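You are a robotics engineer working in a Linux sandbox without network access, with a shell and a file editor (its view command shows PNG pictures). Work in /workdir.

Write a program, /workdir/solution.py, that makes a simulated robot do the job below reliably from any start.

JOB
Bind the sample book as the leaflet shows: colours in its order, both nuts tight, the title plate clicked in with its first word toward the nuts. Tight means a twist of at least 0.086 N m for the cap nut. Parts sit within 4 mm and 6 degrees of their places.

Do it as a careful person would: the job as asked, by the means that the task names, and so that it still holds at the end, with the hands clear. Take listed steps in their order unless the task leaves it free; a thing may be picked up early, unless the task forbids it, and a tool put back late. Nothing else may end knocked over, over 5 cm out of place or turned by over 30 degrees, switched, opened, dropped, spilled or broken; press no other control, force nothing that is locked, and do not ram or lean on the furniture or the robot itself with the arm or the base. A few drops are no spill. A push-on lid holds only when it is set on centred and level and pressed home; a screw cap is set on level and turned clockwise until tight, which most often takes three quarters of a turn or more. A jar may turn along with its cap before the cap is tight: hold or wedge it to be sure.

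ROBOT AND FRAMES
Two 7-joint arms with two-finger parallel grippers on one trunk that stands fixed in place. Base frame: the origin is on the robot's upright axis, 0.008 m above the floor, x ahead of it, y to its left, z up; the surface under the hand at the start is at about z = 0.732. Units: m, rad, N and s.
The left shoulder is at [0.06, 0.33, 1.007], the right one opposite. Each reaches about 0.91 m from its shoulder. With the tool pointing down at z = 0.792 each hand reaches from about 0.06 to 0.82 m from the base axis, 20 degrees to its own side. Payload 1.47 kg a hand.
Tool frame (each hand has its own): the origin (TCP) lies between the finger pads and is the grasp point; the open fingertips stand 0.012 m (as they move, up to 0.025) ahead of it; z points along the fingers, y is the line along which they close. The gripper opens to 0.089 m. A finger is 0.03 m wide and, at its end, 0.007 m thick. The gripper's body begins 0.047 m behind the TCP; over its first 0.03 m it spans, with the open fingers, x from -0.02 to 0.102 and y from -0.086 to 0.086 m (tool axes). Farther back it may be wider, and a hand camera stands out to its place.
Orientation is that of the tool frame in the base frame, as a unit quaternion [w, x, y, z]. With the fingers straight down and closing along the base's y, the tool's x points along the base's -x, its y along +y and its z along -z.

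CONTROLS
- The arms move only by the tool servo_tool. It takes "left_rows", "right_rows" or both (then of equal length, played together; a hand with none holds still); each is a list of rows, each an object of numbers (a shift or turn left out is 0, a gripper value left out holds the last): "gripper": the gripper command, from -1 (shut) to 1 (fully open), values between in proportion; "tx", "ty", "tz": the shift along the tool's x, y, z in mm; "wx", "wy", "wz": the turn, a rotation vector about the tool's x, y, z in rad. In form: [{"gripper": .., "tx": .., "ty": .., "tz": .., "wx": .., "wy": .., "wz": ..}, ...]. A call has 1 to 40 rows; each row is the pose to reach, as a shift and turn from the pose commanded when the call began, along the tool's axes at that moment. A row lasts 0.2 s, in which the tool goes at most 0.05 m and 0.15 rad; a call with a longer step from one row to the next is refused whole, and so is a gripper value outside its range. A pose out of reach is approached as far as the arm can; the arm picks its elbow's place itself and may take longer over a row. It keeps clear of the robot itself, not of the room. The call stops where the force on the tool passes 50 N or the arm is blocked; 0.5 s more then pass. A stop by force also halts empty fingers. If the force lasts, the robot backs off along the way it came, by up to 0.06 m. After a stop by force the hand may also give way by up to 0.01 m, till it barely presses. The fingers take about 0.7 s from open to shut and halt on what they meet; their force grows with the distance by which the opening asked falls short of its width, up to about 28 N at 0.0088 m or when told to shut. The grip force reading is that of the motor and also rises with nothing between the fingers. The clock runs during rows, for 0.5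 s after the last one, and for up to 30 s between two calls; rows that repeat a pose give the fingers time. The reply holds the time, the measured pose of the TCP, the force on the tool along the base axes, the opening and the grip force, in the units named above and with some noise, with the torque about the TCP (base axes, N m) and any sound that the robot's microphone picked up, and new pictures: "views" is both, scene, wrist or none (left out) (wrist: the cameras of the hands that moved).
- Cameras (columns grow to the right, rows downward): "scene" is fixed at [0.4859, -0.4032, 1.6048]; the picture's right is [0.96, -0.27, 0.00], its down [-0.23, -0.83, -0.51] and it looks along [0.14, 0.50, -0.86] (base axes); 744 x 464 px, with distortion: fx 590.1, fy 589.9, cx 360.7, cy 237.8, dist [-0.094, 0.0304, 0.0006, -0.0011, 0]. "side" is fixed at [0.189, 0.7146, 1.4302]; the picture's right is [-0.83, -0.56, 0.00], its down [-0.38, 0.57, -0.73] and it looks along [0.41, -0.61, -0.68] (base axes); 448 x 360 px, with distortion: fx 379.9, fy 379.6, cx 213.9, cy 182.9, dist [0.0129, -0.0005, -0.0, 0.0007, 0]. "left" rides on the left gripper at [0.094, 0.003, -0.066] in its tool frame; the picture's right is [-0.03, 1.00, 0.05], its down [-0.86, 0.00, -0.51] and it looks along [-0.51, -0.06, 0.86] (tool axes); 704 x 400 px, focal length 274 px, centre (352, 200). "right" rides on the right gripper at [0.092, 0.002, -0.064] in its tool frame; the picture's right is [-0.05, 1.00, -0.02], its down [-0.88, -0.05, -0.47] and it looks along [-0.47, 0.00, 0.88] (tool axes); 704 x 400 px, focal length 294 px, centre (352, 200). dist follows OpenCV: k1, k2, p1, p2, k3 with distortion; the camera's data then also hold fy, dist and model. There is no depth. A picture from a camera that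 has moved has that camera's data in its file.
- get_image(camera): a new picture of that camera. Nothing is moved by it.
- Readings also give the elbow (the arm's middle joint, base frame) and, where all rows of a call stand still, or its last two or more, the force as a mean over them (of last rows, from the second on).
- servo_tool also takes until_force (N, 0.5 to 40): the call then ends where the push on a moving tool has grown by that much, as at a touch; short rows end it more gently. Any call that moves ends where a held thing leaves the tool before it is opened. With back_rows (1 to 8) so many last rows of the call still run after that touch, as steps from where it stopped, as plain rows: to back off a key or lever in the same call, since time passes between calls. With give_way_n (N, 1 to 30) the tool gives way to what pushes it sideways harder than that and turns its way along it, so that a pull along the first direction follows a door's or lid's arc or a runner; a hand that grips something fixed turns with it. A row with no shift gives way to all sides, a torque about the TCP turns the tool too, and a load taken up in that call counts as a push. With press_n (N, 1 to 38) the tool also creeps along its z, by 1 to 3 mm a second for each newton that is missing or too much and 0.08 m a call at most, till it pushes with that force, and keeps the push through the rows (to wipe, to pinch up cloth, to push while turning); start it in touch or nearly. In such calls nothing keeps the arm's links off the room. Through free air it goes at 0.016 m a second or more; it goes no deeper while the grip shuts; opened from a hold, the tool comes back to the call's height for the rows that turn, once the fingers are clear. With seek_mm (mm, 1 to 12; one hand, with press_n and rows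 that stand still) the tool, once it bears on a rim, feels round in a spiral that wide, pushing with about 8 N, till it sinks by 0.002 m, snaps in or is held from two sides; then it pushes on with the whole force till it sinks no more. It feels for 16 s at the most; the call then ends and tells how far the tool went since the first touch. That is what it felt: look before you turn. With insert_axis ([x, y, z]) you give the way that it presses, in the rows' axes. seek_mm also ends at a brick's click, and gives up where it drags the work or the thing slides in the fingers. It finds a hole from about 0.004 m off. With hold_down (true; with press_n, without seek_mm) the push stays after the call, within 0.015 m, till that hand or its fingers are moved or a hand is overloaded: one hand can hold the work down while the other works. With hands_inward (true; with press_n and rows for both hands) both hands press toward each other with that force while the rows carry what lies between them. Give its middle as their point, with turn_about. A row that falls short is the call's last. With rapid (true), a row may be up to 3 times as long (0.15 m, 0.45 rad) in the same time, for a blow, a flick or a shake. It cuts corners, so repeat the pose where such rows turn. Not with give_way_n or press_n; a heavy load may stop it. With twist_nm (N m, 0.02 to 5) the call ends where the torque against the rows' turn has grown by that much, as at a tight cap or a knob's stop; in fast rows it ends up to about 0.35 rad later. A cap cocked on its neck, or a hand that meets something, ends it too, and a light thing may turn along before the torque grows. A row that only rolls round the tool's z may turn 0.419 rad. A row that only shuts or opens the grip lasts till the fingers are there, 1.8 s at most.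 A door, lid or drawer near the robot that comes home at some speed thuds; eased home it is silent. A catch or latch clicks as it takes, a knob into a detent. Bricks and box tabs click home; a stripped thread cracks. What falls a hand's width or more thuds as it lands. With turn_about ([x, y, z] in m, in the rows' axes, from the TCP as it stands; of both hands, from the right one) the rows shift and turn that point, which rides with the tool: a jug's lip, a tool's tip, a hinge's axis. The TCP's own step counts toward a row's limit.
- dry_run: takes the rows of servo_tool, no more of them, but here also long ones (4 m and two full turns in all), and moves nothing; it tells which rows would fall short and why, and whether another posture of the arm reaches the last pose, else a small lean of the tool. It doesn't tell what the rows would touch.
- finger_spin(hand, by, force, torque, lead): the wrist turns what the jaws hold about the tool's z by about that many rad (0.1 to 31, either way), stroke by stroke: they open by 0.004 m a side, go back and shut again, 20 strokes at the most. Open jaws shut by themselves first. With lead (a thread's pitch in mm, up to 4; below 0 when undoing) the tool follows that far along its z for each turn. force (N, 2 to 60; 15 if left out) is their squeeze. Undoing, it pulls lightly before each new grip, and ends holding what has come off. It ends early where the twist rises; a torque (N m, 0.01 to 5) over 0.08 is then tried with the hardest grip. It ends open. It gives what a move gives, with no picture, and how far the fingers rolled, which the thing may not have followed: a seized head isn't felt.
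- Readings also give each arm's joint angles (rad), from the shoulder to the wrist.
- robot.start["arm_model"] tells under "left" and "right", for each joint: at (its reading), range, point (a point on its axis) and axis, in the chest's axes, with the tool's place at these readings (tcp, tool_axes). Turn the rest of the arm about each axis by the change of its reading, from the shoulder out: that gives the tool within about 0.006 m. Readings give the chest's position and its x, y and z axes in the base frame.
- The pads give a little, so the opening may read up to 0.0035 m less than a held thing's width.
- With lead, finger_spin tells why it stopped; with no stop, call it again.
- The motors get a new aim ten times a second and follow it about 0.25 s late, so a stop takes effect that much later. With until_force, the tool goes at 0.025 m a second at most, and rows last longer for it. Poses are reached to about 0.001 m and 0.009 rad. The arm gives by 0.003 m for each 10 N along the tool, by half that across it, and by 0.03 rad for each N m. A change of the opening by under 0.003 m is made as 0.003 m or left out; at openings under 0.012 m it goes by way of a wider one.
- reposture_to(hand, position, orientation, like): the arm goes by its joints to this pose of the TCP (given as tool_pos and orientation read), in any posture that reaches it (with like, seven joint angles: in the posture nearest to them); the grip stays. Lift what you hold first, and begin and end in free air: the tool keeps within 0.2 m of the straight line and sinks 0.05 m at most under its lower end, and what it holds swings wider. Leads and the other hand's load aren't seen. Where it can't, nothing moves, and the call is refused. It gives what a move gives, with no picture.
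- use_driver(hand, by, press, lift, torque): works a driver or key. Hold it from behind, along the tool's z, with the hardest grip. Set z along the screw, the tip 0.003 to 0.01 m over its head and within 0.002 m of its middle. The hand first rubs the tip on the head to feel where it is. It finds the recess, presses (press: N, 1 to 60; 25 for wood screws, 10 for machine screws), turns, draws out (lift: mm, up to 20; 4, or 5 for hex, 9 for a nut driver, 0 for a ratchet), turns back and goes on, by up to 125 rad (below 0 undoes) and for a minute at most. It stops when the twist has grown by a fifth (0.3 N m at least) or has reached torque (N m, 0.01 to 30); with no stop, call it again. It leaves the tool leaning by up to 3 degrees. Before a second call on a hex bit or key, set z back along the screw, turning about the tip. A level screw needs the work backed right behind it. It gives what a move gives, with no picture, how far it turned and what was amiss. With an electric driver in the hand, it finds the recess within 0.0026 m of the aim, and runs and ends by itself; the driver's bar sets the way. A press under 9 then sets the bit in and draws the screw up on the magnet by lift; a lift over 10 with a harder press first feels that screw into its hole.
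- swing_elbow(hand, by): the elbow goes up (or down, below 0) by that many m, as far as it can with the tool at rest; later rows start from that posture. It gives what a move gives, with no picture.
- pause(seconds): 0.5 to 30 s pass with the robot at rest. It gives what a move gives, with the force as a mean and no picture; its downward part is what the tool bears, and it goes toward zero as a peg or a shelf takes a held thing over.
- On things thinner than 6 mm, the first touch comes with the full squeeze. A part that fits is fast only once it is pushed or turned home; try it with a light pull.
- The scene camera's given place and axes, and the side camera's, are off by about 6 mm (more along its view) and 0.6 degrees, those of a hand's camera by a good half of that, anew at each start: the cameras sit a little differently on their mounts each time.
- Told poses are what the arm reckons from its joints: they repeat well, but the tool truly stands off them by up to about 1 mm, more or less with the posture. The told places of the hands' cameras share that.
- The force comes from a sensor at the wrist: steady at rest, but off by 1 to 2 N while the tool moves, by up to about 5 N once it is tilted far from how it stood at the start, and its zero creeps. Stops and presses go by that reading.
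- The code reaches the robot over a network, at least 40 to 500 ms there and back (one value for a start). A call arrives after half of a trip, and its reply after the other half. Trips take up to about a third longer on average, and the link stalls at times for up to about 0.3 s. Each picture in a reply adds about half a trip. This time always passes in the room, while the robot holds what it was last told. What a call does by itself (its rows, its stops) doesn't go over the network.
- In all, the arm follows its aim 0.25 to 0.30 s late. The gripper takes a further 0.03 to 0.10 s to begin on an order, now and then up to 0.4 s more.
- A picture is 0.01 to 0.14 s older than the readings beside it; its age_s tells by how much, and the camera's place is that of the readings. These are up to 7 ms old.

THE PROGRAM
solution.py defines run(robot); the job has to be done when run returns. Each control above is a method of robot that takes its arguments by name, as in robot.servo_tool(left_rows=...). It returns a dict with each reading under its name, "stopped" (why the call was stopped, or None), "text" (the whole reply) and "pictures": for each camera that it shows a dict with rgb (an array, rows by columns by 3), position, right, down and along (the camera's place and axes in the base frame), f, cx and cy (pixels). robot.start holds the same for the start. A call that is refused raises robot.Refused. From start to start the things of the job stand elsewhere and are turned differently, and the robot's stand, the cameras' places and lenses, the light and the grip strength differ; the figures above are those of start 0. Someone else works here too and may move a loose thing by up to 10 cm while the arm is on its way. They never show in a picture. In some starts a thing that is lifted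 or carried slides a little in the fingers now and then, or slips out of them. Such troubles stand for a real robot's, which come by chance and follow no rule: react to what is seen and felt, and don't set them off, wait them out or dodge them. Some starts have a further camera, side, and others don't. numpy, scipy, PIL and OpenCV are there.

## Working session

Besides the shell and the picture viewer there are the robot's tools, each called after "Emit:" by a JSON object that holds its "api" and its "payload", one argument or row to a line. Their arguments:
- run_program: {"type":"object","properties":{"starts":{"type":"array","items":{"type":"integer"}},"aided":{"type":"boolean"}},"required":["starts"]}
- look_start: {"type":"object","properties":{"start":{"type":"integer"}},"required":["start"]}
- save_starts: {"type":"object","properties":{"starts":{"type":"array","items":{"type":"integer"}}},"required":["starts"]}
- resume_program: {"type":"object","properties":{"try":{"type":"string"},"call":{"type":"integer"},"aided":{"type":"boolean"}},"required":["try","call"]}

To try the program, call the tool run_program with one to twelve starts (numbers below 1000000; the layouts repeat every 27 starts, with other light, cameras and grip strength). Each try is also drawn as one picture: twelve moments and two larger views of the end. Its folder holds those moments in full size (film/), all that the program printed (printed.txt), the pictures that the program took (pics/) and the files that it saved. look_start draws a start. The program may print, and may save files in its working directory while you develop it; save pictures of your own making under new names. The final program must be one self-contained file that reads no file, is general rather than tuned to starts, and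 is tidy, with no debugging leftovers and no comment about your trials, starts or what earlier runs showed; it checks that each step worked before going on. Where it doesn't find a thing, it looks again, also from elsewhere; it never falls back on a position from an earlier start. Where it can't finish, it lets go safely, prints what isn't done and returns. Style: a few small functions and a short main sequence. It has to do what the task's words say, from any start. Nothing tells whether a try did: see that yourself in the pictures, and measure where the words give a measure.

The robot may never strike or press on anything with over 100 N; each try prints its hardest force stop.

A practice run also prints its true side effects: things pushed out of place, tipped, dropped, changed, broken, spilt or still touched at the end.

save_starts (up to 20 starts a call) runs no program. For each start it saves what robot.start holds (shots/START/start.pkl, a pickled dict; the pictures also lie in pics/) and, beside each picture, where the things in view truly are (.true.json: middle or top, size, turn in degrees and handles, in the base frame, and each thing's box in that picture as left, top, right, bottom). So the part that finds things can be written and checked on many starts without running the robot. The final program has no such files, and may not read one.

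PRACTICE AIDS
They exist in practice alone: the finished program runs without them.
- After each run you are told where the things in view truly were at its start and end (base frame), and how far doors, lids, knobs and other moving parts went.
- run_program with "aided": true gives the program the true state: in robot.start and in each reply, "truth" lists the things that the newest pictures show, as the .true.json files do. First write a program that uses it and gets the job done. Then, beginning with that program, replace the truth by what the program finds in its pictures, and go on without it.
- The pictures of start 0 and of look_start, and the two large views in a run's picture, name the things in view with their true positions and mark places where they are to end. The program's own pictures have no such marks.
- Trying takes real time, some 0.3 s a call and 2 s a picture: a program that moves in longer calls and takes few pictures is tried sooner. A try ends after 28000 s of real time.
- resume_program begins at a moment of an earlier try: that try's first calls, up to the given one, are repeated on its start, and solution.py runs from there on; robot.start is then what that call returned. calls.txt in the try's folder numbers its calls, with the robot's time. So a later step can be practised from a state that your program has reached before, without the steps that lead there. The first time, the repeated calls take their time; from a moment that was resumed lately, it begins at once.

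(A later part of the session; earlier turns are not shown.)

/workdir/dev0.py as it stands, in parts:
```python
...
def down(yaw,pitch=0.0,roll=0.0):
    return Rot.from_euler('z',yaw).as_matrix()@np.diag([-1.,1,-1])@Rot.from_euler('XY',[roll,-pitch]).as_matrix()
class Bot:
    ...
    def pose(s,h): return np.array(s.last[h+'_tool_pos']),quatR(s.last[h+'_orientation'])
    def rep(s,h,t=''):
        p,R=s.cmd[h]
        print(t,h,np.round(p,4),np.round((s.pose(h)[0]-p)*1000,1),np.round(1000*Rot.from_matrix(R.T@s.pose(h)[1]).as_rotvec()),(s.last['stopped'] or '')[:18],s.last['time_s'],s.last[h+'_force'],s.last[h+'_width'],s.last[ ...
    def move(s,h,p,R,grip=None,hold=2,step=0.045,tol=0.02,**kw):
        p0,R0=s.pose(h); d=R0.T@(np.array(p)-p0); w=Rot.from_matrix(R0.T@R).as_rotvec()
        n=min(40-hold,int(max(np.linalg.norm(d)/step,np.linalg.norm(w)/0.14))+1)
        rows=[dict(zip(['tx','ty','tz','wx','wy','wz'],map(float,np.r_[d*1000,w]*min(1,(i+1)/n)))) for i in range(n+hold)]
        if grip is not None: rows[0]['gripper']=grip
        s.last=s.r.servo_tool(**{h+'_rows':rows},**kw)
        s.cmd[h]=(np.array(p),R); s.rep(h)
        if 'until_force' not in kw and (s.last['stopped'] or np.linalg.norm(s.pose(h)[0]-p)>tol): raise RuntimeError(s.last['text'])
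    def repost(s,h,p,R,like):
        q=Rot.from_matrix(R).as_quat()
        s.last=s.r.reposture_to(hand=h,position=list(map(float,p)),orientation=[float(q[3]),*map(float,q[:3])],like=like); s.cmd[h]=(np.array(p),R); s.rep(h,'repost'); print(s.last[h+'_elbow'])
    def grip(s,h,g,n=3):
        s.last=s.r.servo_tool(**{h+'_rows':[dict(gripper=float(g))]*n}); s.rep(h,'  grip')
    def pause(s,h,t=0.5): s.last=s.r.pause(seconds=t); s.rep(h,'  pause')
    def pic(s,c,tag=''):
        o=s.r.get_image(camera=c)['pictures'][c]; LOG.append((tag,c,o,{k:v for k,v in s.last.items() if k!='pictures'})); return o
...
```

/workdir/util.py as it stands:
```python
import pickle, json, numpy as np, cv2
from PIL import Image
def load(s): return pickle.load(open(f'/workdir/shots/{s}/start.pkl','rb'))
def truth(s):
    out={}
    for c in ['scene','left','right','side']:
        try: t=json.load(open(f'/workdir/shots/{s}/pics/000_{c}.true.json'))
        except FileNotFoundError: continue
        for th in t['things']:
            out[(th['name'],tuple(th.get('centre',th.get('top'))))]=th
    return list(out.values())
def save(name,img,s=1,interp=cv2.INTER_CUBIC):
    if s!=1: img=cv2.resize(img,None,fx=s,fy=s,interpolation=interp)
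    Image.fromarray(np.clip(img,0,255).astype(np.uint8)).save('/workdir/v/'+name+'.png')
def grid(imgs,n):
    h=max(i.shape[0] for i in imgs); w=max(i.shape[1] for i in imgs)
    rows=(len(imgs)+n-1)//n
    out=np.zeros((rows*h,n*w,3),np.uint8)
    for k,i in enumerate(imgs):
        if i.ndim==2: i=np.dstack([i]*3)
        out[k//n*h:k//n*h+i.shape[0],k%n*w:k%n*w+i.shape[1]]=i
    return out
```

```bash
cd /workdir; ls runs; cut -c1-190 runs/$(ls runs | tail -1)/printed.txt | grep -v "0.1   0.765"; tail -1 runs/$(ls runs | tail -1)/printed.txt | cut -c1-1200
```

```text
003_start0
004_start0
005_start0
006_start0
repost right [ 0.52 -0.25  1.  ] [0.2 0.  0.1] [-4.  2. -1.]  2.0 [0.1, -0.5, 0.0] 0.0888 0.1 [0.237, -0.03, -0.065, 1.979, 0.002, 1.19, -1.97]
[0.103, -0.323, 1.3011]
repost left [0.52 0.25 1.  ] [ 0.2  0.4 -0.2] [-2. -1.  1.]  4.3 [0.2, 0.2, 0.0] 0.0888 0.0 [0.26, -0.028, -0.087, 1.979, -0.003, 1.192, -1.969]
[0.104, 0.323, 1.301]
 left [0.62 0.2  0.85] [-0.2 -0.7  0.5] [ 0.  0. -6.]  7.6 [0.1, 0.0, -0.6] 0.0888 0.0 [0.14, 0.475, 0.103, 1.754, -0.059, 0.918, -2.868]
 left [0.62 0.2  0.85] [0.  0.2 0.2] [2. 1. 7.]  11.4 [0.2, -0.3, -0.2] 0.0888 0.1 [0.298, 0.473, -0.082, 1.754, 0.051, 0.915, -1.953]
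 left [0.62 0.2  0.85] [ 0.  -0.3  0. ] [ 2.  3. -1.]  15.1 [-0.2, 0.0, -0.4] 0.0888 0.0 [0.428, 0.482, -0.23, 1.756, 0.136, 0.916, -1.004]
 left [0.62 0.2  0.85] [ 0.4 -0.5 -0.3] [-0. -4.  0.]  18.9 [0.0, 0.0, 0.0] 0.0888 0.1 [0.588, 0.515, -0.421, 1.742, 0.253, 0.942, -0.077]
 left [0.62 0.2  0.85] [0.4 0.8 0.4] [ 4.  2. -2.]  22.6 [0.1, 0.0, -0.3] 0.0888 0.1 [0.719, 0.55, -0.581, 1.738, 0.353, 0.962, 0.86]
 left [0.62 0.2  0.85] [-0.1  0.1 -0.3] [-1. -2. -1.]  26.3 [0.0, -0.1, -0.3] 0.0888 0.0 [0.867, 0.613, -0.77, 1.737, 0.499, 0.995, 1.768]
 left [0.62 0.2  0.83] [-0.5 -0.7 -0.4] [-1. -0.  1.]  31.5 [0.7, -0.4, 0.0] 0.0888 0.2 [0.766, 0.616, -0.508, 1.709, -0.072, 0.949, 0.232]
 left [0.62 0.2  0.83] [-0.2  0.1  0.2] [ 3. -1. -2.]  34.6 [-0.8, 0.2, 0.0] 0.0888 0.0 [0.284, 0.529, -0.199, 1.756, 0.557, 0.958, -0.375]
 left [0.66 0.09 0.81] [ 0.2 -0.2  0.2] [ 0.  4. -2.]  37.4 [0.1, -0.3, -0.2] 0.0888 0.1 [0.607, 0.794, -0.319, 1.382, 0.267, 1.004, 0.094]
 left [0.68 0.12 0.82] [0.3 0.9 0.5] [-1.  5.  5.]  41.7 [0.3, 0.1, -0.4] 0.0888 0.1 [0.45, 0.85, -0.101, 1.216, -0.12, 1.141, -1.211]
 left [0.58 0.3  0.8 ] [-1.1 -0.7 -0.3] [-1. -3. -3.]  44.9 [1.2, -0.3, -0.3] 0.0888 0.0 [0.405, 0.438, -0.264, 2.009, -0.281, 0.757, -1.265]
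 left [0.58 0.3  0.79] [ 0.7 -0.3 -0.1] [ 1. -2.  3.]  47.8 [-0.4, 0.0, -0.1] 0.0888 0.0 [-0.005, 0.436, 0.003, 2.012, 0.297, 0.73, -1.874]
 left [0.7  0.47 0.79] [-0.5  1.  -0.2] [-4.  3. -4.]  50.9 [-0.2, 0.1, -0.2] 0.0888 0.0 [-0.223, 0.887, -0.086, 1.241, 0.295, 1.091, -1.963]
 left [0.7  0.42 0.79] [-0.2 -0.5 -0.1] [ 1. -1. -2.]  53.8 [0.2, -0.4, 0.1] 0.0888 0.0 [0.192, 0.829, -0.333, 1.422, -0.07, 0.916, -1.534]
 left [0.72 0.43 0.79] [0.6 0.2 0.8] [ 2. -3.  1.]  58.0 [0.8, -0.8, 0.4] 0.0888 0.0 [-0.209, 0.677, 0.061, 1.766, -0.286, 0.311, -2.758]
 left [0.5  0.28 0.78] [-0.4  0.3 -0.3] [1. 5. 4.]  61.3 [1.0, -1.6, 0.9] 0.0888 0.0 [1.155, 0.52, -0.894, 2.78, 0.002, -0.567, -2.494]
 left [0.42 0.1  0.82] [-0.9 -0.2 -0.4] [ 3. -3.  5.]  64.5 [0.2, 0.1, -0.5] 0.0888 0.1 [1.745, 0.265, -1.168, 2.382, 0.389, 0.686, -2.361]
 left [0.42  0.1   0.738] [ 0.5 -0.1  6.1] [-2. -0. -5.] stopped in row 23  72.5 [0.1, -0.1, 0.3] 0.0888 0.0 [1.466, 0.483, -0.84, 2.36, 0.707, 0.56, -2.576]
  pause left [0.42  0.1   0.738] [ 0.5 -0.2  6.1] [-2. -0. -5.]  73.9 [0.1, 0.1, 0.6] 0.0888 0.2 [1.466, 0.485, -0.84, 2.36, 0.707, 0.56, -2.576]
 left [0.42  0.1   0.738] [-0.5 -0.1 12.5] [-1. -2. -5.] stopped in row 18  82.0 [-0.3, 0.4, 0.2] 0.0708 0.1 [1.475, 0.457, -0.85, 2.37, 0.668, 0.562, -2.548]
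  pause left [0.42  0.1   0.738] [-0.5 -0.2 12.5] [-1. -2. -5.]  83.3 [-0.4, 0.3, 0.1] 0.0708 0.2 [1.475, 0.457, -0.85, 2.37, 0.668, 0.562, -2.548]
 left [0.42  0.1   0.738] [ 0.3 -0.6 14.9] [ 1. -4. -1.] stopped in row 15  90.9 [0.6, -0.2, 0.2] 0.06 0.0 [1.47, 0.447, -0.848, 2.37, 0.648, 0.56, -2.538]
  pause left [0.42  0.1   0.738] [ 0.3 -0.6 14.9] [ 1. -4. -1.]  92.2 [0.7, -0.1, 0.2] 0.06 0.1 [1.471, 0.447, -0.848, 2.37, 0.648, 0.56, -2.536]
 left [0.42  0.1   0.738] [ 0.2 -0.6 16.7] [-2.  1. -1.] stopped in row 12  99.3 [-0.2, 0.0, -0.1] 0.0507 0.2 [1.463, 0.438, -0.846, 2.367, 0.63, 0.571, -2.527]
  pause left [0.42  0.1   0.738] [ 0.3 -0.7 16.8] [-4.  1. -1.]  100.7 [0.0, 0.1, -0.1] 0.0507 0.1 [1.463, 0.44, -0.846, 2.367, 0.63, 0.571, -2.527]
 left [0.42  0.1   0.738] [-0.1 -0.8 18.4] [-2.  1. -1.] stopped in row 10  107.3 [0.3, -0.2, -0.1] 0.036 0.1 [1.461, 0.429, -0.845, 2.368, 0.616, 0.569, -2.517]
  pause left [0.42  0.1   0.738] [ 0.2  0.1 18.5] [-2.  1. -1.]  108.6 [0.2, -0.2, -0.1] 0.036 0.1 [1.459, 0.428, -0.845, 2.37, 0.616, 0.569, -2.519]
 left [0.42  0.1   0.738] [ 0.1 -0.2 18.9] [ 1. -4. -1.] stopped in row 11  115.5 [0.1, 0.0, -0.1] 0.0219 0.1 [1.457, 0.421, -0.84, 2.377, 0.609, 0.555, -2.512]
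  pause left [0.42  0.1   0.738] [ 0.1 -0.2 18.9] [ 1. -4. -1.]  116.9 [0.0, -0.1, -0.2] 0.0219 0.0 [1.457, 0.421, -0.84, 2.377, 0.609, 0.555, -2.512]
 left [0.42  0.1   0.738] [ 0.  -0.3 19.2] [8. 2. 1.] stopped in row 11  124.0 [-0.2, -0.1, 0.2] 0.0159 0.1 [1.443, 0.414, -0.827, 2.379, 0.607, 0.553, -2.515]
  pause left [0.42  0.1   0.738] [ 0.  -0.3 19.2] [8. 2. 1.]  125.3 [0.0, -0.1, -0.1] 0.0159 0.1 [1.443, 0.414, -0.827, 2.379, 0.609, 0.553, -2.517]
 left [0.42  0.1   0.738] [-0.2  0.1 18.2] [-1. -2. -5.] stopped in row 11  132.2 [0.2, -0.1, -0.3] 0.0 22.8 [1.442, 0.417, -0.824, 2.377, 0.595, 0.555, -2.498]
  pause left [0.42  0.1   0.738] [-0.3  0.2 18.2] [-1. -2. -5.]  133.6 [0.2, -0.3, 0.0] 0.0 22.9 [1.442, 0.417, -0.824, 2.377, 0.595, 0.555, -2.498]
 left [0.42 0.1  0.82] [ 0.5 -0.4 -0.3] [ 1.  4. -5.]  136.6 [0.1, -0.3, -0.2] 0.0 23.3 [1.602, 0.213, -1.03, 2.377, 0.3, 0.677, -2.293]
 left [0.6  0.33 0.82] [-0.2 -0.2  0.1] [-1. -1.  2.]  139.5 [0.1, 0.0, -0.1] 0.0888 0.0 [0.876, 0.7, -1.012, 1.892, 0.723, 0.97, -2.046]
 left [0.74 0.33 0.79] [0.6 0.  0.8] [ 3. -0.  2.]  141.7 [0.1, 0.1, 0.0] 0.0888 0.1 [0.438, 1.108, -0.812, 1.107, 0.766, 1.208, -1.902]
  pause left [0.74 0.33 0.79] [0.6 0.1 0.9] [ 3. -0.  2.]  143.1 [0.0, 0.1, 0.0] 0.0888 0.0 [0.438, 1.108, -0.812, 1.108, 0.766, 1.208, -1.902]
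 left [0.76 0.33 0.79] [ 0.2 -0.2 -0.2] [ 3. -0.  2.]  144.8 [0.2, -0.1, -0.1] 0.0888 0.1 [0.354, 1.185, -0.785, 0.922, 0.756, 1.269, -1.85]
  pause left [0.76 0.33 0.79] [ 0.1 -0.1 -0.2] [ 3. -0.  2.]  146.1 [0.2, -0.2, -0.2] 0.0888 0.0 [0.354, 1.185, -0.785, 0.922, 0.756, 1.269, -1.85]
 left [0.77 0.33 0.79] [0.  0.3 0.1] [-3. -3. -6.]  147.8 [0.1, 0.0, -0.4] 0.0888 0.1 [0.29, 1.244, -0.773, 0.771, 0.745, 1.328, -1.799]
  pause left [0.77 0.33 0.79] [0.  0.4 0.1] [-3. -3. -6.]  149.1 [0.0, -0.1, -0.4] 0.0888 0.0 [0.29, 1.244, -0.773, 0.771, 0.745, 1.328, -1.799]
 left [0.78 0.33 0.79] [-0.1 -0.3 -0.2] [4. 7. 2.]  150.8 [0.2, -0.3, -0.4] 0.0888 0.0 [0.216, 1.309, -0.75, 0.607, 0.744, 1.377, -1.766]
  pause left [0.78 0.33 0.79] [-0.1 -0.3 -0.1] [4. 7. 2.]  152.1 [0.1, -0.4, -0.3] 0.0888 0.1 [0.216, 1.309, -0.75, 0.607, 0.744, 1.377, -1.766]
 left [0.785 0.33  0.79 ] [-2.   0.1 -0.1] [-3. -6.  5.]  154.6 [0.1, 0.0, -0.2] 0.0888 0.1 [0.023, 1.367, -0.12, 0.365, 0.115, 1.415, -1.595]
  pause left [0.785 0.33  0.79 ] [-2.   0.  -0.1] [-3. -6.  5.]  155.9 [0.1, 0.2, -0.1] 0.0888 0.1 [0.023, 1.367, -0.12, 0.365, 0.115, 1.415, -1.595]
 left [0.79 0.33 0.79] [-7.   0.  -0.1] [-3. -6.  5.]  157.0 [0.0, 0.0, -0.2] 0.0888 0.1 [0.023, 1.367, -0.12, 0.365, 0.115, 1.415, -1.595]
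  pause left [0.79 0.33 0.79] [-7.   0.  -0.1] [-3. -6.  5.]  158.4 [-0.1, 0.1, -0.2] 0.0888 0.0 [0.023, 1.367, -0.12, 0.365, 0.115, 1.415, -1.595]
time_s: 158.4
left_tool_pos: [0.783, 0.33, 0.7899]
left_orientation: [0.001, -0.705, 0.709, 0.003]
left_force: [-0.1, 0.1, -0.2]
left_mean force: [-0.06, 0.12, -0.22]
left_wrist_torque: [-0.01, -0.01, -0.01]
left_width: 0.0888
left_finger_force: 0.0
left_joint angles: [0.023, 1.367, -0.12, 0.365, 0.115, 1.415, -1.595]
left_elbow: [0.3581, 0.3291, 1.0149]
right_tool_pos: [0.5201, -0.2499, 0.9999]
right_orientation: [0.0, 0.479, 0.878, 0.002]
right_force: [0.1, -0.3, -0.3]
right_mean force: [0.16, -0.33, -0.49]
right_wrist_torque: [0.05, 0.02, -0.01]
right_width: 0.0888
right_finger_force: 0.0
right_joint angles: [0.237, -0.031, -0.066, 1.981, 0.0, 1.189, -1.972]
right_elbow: [0.1029, -0.3231, 1.3011]
chest position: [0.0, -0.0001, 1.007]
chest axes: [[1.0, 0.0, 0.0], [0.0, 1.0, 0.0], [0.0, 0.0, 1.0]]
 left [0.77 0.33 0.79] [ 0.4  0.2 -0.1] [-1.  4. -6.]  160.2 [-0.2, -0.2, 0.1] 0.0888 0.1 [0.047, 1.127, -0.113, 0.808, 0.115, 1.211, -1.609]
  pause left [0.77 0.33 0.79] [ 0.4  0.2 -0.2] [-1.  4. -6.]  161.6 [-0.2, -0.3, 0.0] 0.0888 0.0 [0.047, 1.127, -0.113, 0.808, 0.115, 1.211, -1.609]
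{'stopped': None, 'text': 'left hand would fall short: row 2 (row 2: the arm is stretched; short by 0.036 m and 0.0 rad; another posture of the arm reaches the last pose)', 'left hand would 
{'stopped': None, 'text': 'left hand would fall short: row 2 (row 2: the arm is stretched; short by 0.036 m and 0.0 rad; another posture of the arm reaches the last pose)', 'left hand would fall short': 'row 2 (row 2: the arm is stretched; short by 0.036 m and 0.0 rad; another posture of the arm reaches the last pose)', 'truth': [{'name': 'back cover', 'centre': [0.636, 0.095, 0.758], 'size': [0.127, 0.054, 0.052], 'yaw': 173.0, 'tilt': 0, 'foot_top_z': [0.732, 0.784]}, {'name': 'green sample leaf', 'centre': [0.637, 0.437, 0.751], 'size': [0.125, 0.052, 0.005], 'yaw': 95.0, 'tilt': 0, 'foot_top_z': [0.748, 0.753]}, {'name': 'spacer', 'centre': [0.655, -0.039, 0.751], 'size': [0.021, 0.052, 0.003], 'yaw': 101.0, 'tilt': 0, 'foot_top_z': [0.75, 0.753]}, {'name': 'red sample leaf', 'centre': [0.724, 0.29, 0.751], 'size': [0.125, 0.052, 0.005], 'yaw': 94.0, 'tilt': 0, 'foot_top_z': [0.748, 0.753]}, {'name': 'spacer', 'centre': [0.742, -0.204, 0.751], 'size': [0.021, 0.052, 0.003], 'yaw': -119.0, 'tilt': 0, 'foot_top_z': [0.75, 0.753]}, {'name': 'blue sample leaf', 'centre': [0.646, 0.278, 0.751], 'size': [0.125, 0.052, 0.005], 'yaw': -92.0, 'tilt': 0, 'foot_top_z': [0.748, 0.753]}, {'
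```

```bash
cd /workdir; cat >> util.py <<'E'
from scipy.spatial.transform import Rotation as Rot
def camR(p):
    R=np.array([p['right'],p['down'],p['along']]).T; u,_,v=np.linalg.svd(R); return u@v
def proj(p,P,c=np.zeros(8)):
    R=camR(p); q=(P-p['position']-R@c[:3])@(R@Rot.from_rotvec(c[3:6]).as_matrix())
    uv=q[...,:2]/q[...,2:]
    if len(c)>6: uv=uv*(1+c[6]+c[7]*(uv**2).sum(-1,keepdims=True))
    return uv*p['f']+[p['cx']-0.5,p['cy']-0.5]
def rect(p,centre,yaw,L,W,res,c=np.zeros(8)):
    a=np.arange(-L/2,L/2+1e-9,res); b=np.arange(W/2,-W/2-1e-9,-res); A,B=np.meshgrid(a,b)
    P=np.stack([centre[0]+A*np.cos(yaw)-B*np.sin(yaw),centre[1]+A*np.sin(yaw)+B*np.cos(yaw),np.full_like(A,centre[2])],-1)
    uv=proj(p,P,c).astype('f')
    return cv2.remap(p['rgb'],uv[...,0],uv[...,1],cv2.INTER_CUBIC),P
def quatR(q): return Rot.from_quat([q[1],q[2],q[3],q[0]]).as_matrix()
E
cat > ba.py <<'E'
from util import *
from scipy.optimize import least_squares
L=[l for l in pickle.load(open('runs/006_start0/log.pkl','rb')) if l[0]=='cal']
holes=[]
for t in truth(0):
    if 'leaf' in t['name']:
        y=np.radians(t['yaw']); u=np.array([np.cos(y),np.sin(y),0]); v=np.array([-u[1],u[0],0])
        for s in (-1,1): holes.append(np.array(t['centre'])-0.052*u+s*0.017*v-[0,0,0.001])
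H=np.array(holes); c=np.zeros(8)
for it in range(2):
    obs=[]
    for i,(_,_,p,_) in enumerate(L):
        for j,h in enumerate(H):
            d=h-p['position']
            if d@p['along']<0.03 or np.linalg.norm(d)>0.25 or -d[2]/np.linalg.norm(d)<0.6: continue
            im,P=rect(p,h,0,0.016,0.016,0.0002,c); g=im[...,2].astype(float)
            w=np.percentile(g,70)
            if w<150 or np.percentile(g,25)<0.8*w: continue
            n,lab,st,ce=cv2.connectedComponentsWithStats((g<0.62*w).astype(np.uint8))
            for k in range(1,n):
                if 400<st[k,4]<900 and abs(st[k,2]-st[k,3])<4 and st[k,:2].min()>0 and (st[k,:2]+st[k,2:4]).max()<80:
                    obs.append((i,j,proj(p,P[lab==k].mean(0),c),np.sqrt(st[k,4]*4/np.pi)*0.2))
    def res(x,n):
        cc=np.r_[x[:n],np.zeros(8-n)]; Hh=x[n:].reshape(-1,3)
        return np.concatenate([proj(L[i][2],Hh[j],cc)-uv for i,j,uv,_ in obs]+[(Hh-H).ravel()*10])
    for n in (8,6):
        r=least_squares(res,np.r_[c[:n],H.ravel()],args=(n,),loss='soft_l1',x_scale=0.001)
        print(len(obs),np.round(r.x[:n]*1000,2),np.sqrt((r.fun[:2*len(obs)]**2).mean()))
    c=np.r_[r.x[:6],0,0]; H=r.x[6:].reshape(-1,3)
print(np.round(H,4).tolist(),np.linalg.norm(H[::2]-H[1::2],axis=1),np.median([o[3] for o in obs]))
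np.save('c0.npy',c)
E
python3 ba.py; python3 -c "
from util import *
L=pickle.load(open('runs/006_start0/log.pkl','rb'))
save('a',grid([l[2]['rgb'] for l in L],4),0.7)"
```

```text
54 [ 1.2  -1.22  0.22 -1.78  2.48 -0.06  4.03 -0.27] 0.16181244116763235
54 [ 1.26 -1.04  0.55 -1.06  2.11  0.65] 0.17190680246762044
56 [ 1.22 -1.18  0.19 -1.6   2.4  -0.14  3.84 -0.16] 0.157535823425188
56 [ 1.27 -0.99  0.51 -0.89  2.09  0.48] 0.16884052917213926
[[0.6584, 0.3861, 0.7498], [0.6242, 0.3835, 0.7502], [0.7444, 0.2392, 0.7495], [0.7097, 0.237, 0.7496], [0.6294, 0.33, 0.75], [0.6655, 0.325, 0.7545], [0.5061, 0.225, 0.7499], [0.4716, 0.2292, 0.7497], [0.5939, 0.2267, 0.7498], [0.5593, 0.2264, 0.7499], [0.4992, 0.3704, 0.75], [0.4652, 0.3716, 0.75], [0.5833, 0.3781, 0.7495], [0.5488, 0.3776, 0.7501]] [0.03432356 0.03471935 0.03674064 0.03466623 0.03454996 0.034
 0.03455476] 5.086472499210397
```

View /workdir/v/a.png

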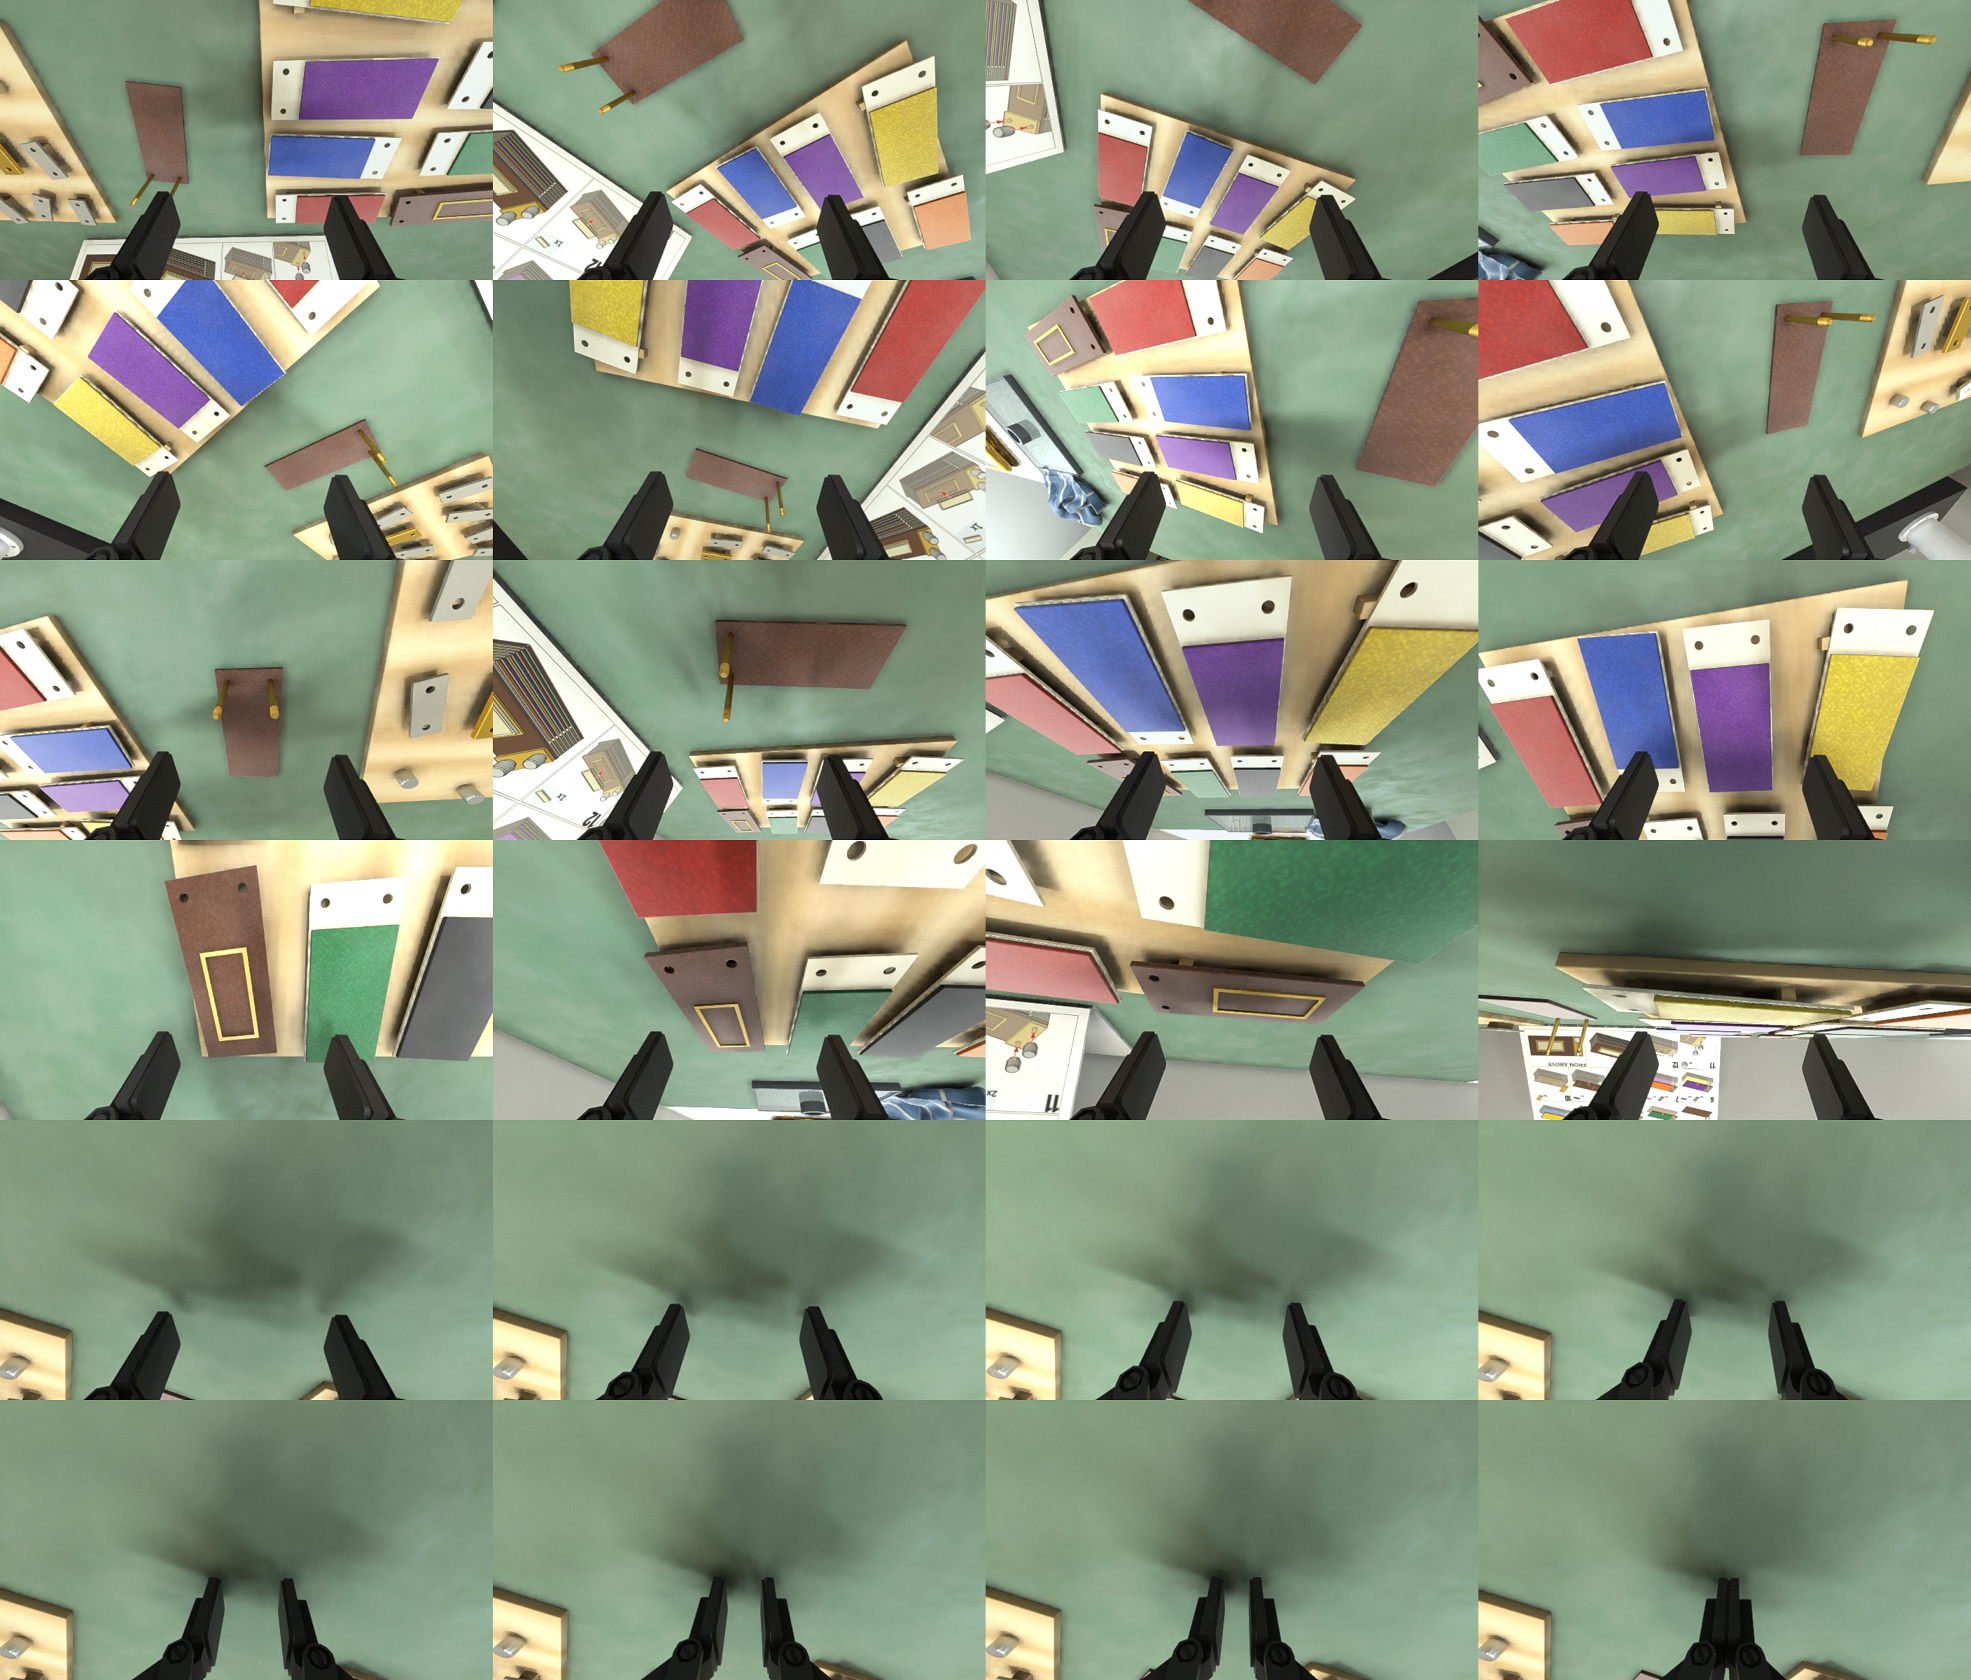

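```bash
cd /workdir; cat >> util.py <<'E'
def plane(p,o,ex,ey,xr,yr,res,c,tick=5,gain=1):
    a=np.arange(xr[0],xr[1],res); b=np.arange(yr[1],yr[0],-res); A,B=np.meshgrid(a,b)
    P=np.array(o)+(A[...,None]*np.array(ex)+B[...,None]*np.array(ey))/1000
    uv=proj(p,P,c).astype('f'); im=cv2.remap(np.clip(p['rgb']*float(gain),0,255).astype(np.uint8),uv[...,0],uv[...,1],cv2.INTER_CUBIC)
    for x in range(int(np.ceil(xr[0]/tick))*tick,int(xr[1]),tick):
        for y in range(int(np.ceil(yr[0]/tick))*tick,int(yr[1]),tick):
            cv2.circle(im,(round((x-xr[0])/res),round((yr[1]-y)/res)),1,(0,255,255),-1)
        if x%(2*tick)==0: cv2.putText(im,str(x),(round((x-xr[0])/res)-8,12),0,0.45,(255,0,255),1)
    for y in range(int(np.ceil(yr[0]/tick))*tick,int(yr[1]),tick):
        if y%(2*tick)==0: cv2.putText(im,str(y),(0,round((yr[1]-y)/res)+4),0,0.45,(255,0,255),1)
    return im
def ax(deg): y=np.radians(deg); return np.array([np.cos(y),np.sin(y),0]),np.array([-np.sin(y),np.cos(y),0])
E
python3 -c "
from util import *
L=pickle.load(open('runs/006_start0/log.pkl','rb')); c=np.load('c0.npy')
a=plane(L[11][2],[0.5766,0.22655,0.7499],*ax(90.5),(-18,122),(-32,32),1/7,c)
b=plane(L[12][2],[0.7241,0.3825,0.752],*ax(99),(-18,122),(-32,32),1/7,c)
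d=plane(L[8][2],[0.6877,0.0887,0.736],*ax(173),(-18,122),(-32,32),1/7,c)
e=plane(L[1][2],[0.6877,0.0887,0.736],*ax(173),(-18,122),(-32,32),1/7,c)
out=[a,b,d,e]
f=[]
for k,sg in ((16,1),(16,-1),(19,1)):
    r=L[k][3]; R=quatR(r['left_orientation']); t=np.array(r['left_tool_pos'])
    f.append(plane(L[k][2],t+sg*R[:,1]*r['left_width']/2,R[:,0],R[:,2],(-20,20),(-25,30),1/8,c,gain=2.5))
out.append(np.hstack(f))
out.append(plane(L[15][2],np.array([0.48885,0.2271,0.732])+ax(83)[1]*0.026,ax(83)[0],[0,0,1],(-18,122),(-10,40),1/7,c))
save('a',grid(out,2))"
```

```text
(no output)
```

View /workdir/v/a.png

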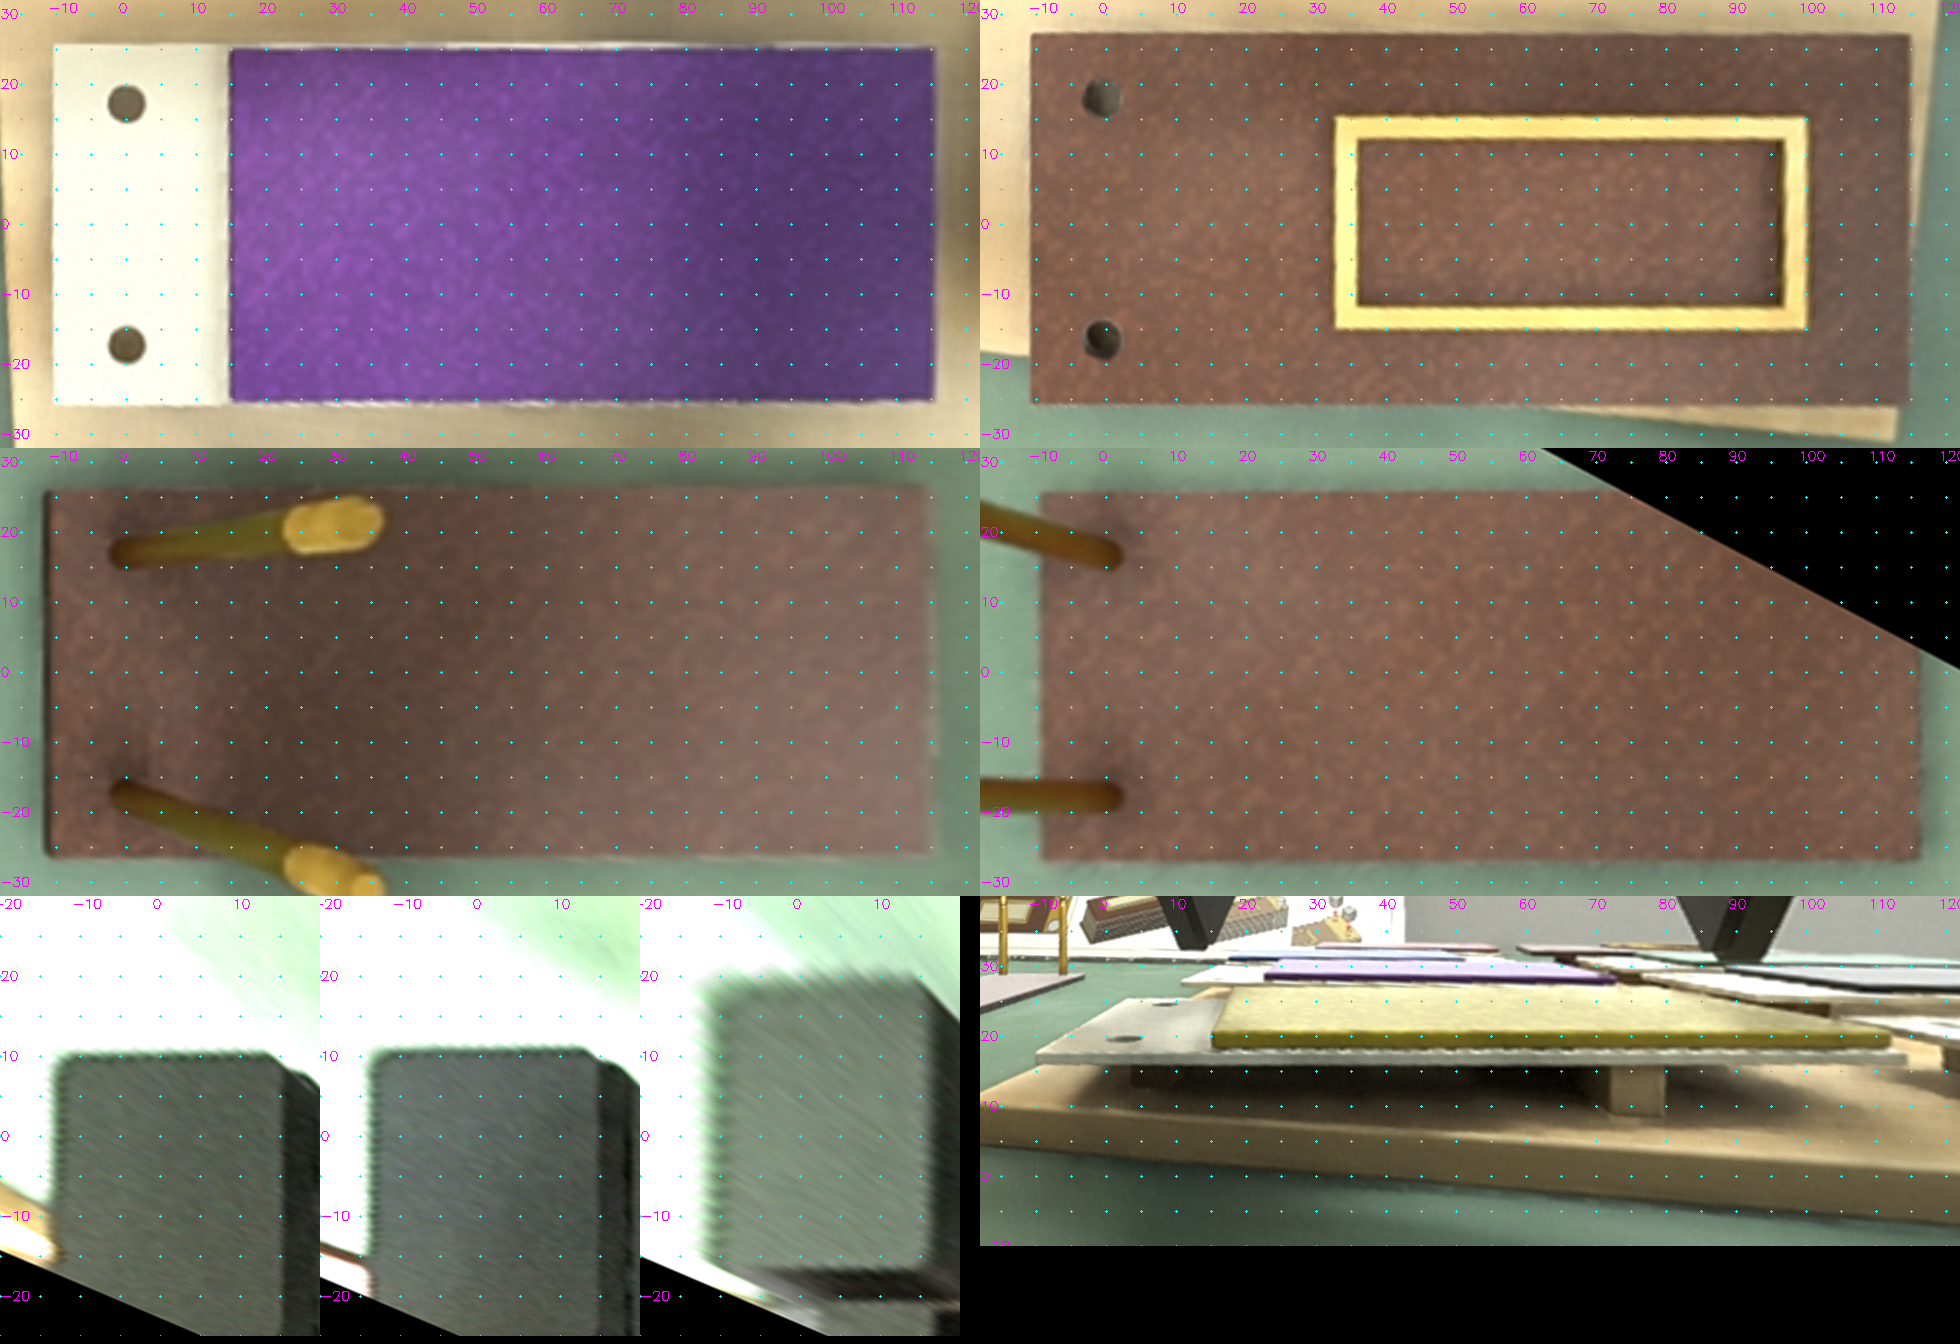

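```bash
cd /workdir; cat dev0.py > solution.py; cat >> solution.py <<'E'
def tip(w): return np.sqrt(0.055**2-(w/2-0.009)**2)-0.030
def G(w): return w/0.0888*2-1
def main(b):
    T=b.r.start['truth']; H=np.pi/2
    back=[t for t in T if t['name']=='back cover'][0]; z=back['foot_top_z'][0]; c=np.array(back['centre'][:2])
    b.repost('right',[0.52,-0.25,1.0],down(-H),[0.2,0,0,2.0,0,1.2,-1.5])
    b.repost('left',[0.66,0.08,1.06],down(0.0,0.75),[0.5,0.3,-0.2,1.8,0,0.5,-2.6]); b.grip('left',-0.9); b.pic('left','leaflet')
    b.repost('left',[0.62,0.35,0.96],down(H),[0.2,0,0,2.0,0,1.2,-1.5]); b.pause('left'); b.pic('left','survey')
    for y in (0.17,0.0): b.move('left',[0.62,y,0.96],down(H)); b.pic('left','survey')
    for yaw,h in ((H,0.09),(0.4,0.16),(2.9,0.10),(4.6,0.12)):
        R=down(yaw); p=np.r_[c,z+h]+R[:,0]*((h+0.066)*0.45-0.094)
        b.move('left',p,R,hold=3,tol=0.1); b.pic('left','back')
    b.move('left',[0.55,0.33,0.92],down(3.0))
    # drag
    lv=[t for t in T if 'leaf' in t['name'] or 'front' in t['name']]; sh=np.array([0.06,0.33]); lv.sort(key=lambda t:np.linalg.norm(t['centre'][:2]-sh))
    def drag(h,t,yaw,d,w):
        p=np.array(t['centre']); R=down(yaw)
        b.move(h,p+[0,0,0.06],R,grip=G(w),hold=3); b.pic(h,'near')
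        b.move(h,p+[0,0,tip(w)+0.006],R)
        b.move(h,p+[0,0,tip(w)-0.02],R,step=0.002,until_force=3)
        v=R.T@np.r_[d,0]*1000; n=15
        rows=[{}]*6+[dict(tx=v[0]*(i+1)/n,ty=v[1]*(i+1)/n) for i in range(n)]
        b.last=b.r.servo_tool(**{h+'_rows':rows},press_n=20); b.rep(h,'drag'); print(b.last['text'].split('chest axes')[1][60:],b.last[h+'_wrist_torque'])
        b.move(h,b.pose(h)[0]+[0,0,0.06],R,hold=3); b.pic(h,'near')
    t=lv[2]; drag('left',t,np.radians(t['yaw'])%np.pi,[-0.08,0],0.064)
    b.move('left',[0.5,0.35,0.92],down(H))
    for y in (-0.18,0.0): b.move('right',[0.62,y,0.95],down(-H),grip=-0.9); b.pic('right','survey')
    sp=[t for t in T if t['name']=='spacer']; m=np.mean([t['centre'] for t in sp],0); sp.sort(key=lambda t:np.linalg.norm(t['centre']-m+[0.05,0,0]))
    for dy in (0.02,-0.08): b.move('right',m+[-0.13,dy,0.08],down(-H),hold=3); b.pic('right','small')
    t=sp[0]; drag('right',t,np.radians(t['yaw'])%np.pi-np.pi,[-0.05,-0.02],0.064)
E
```

```text
(no output)
```

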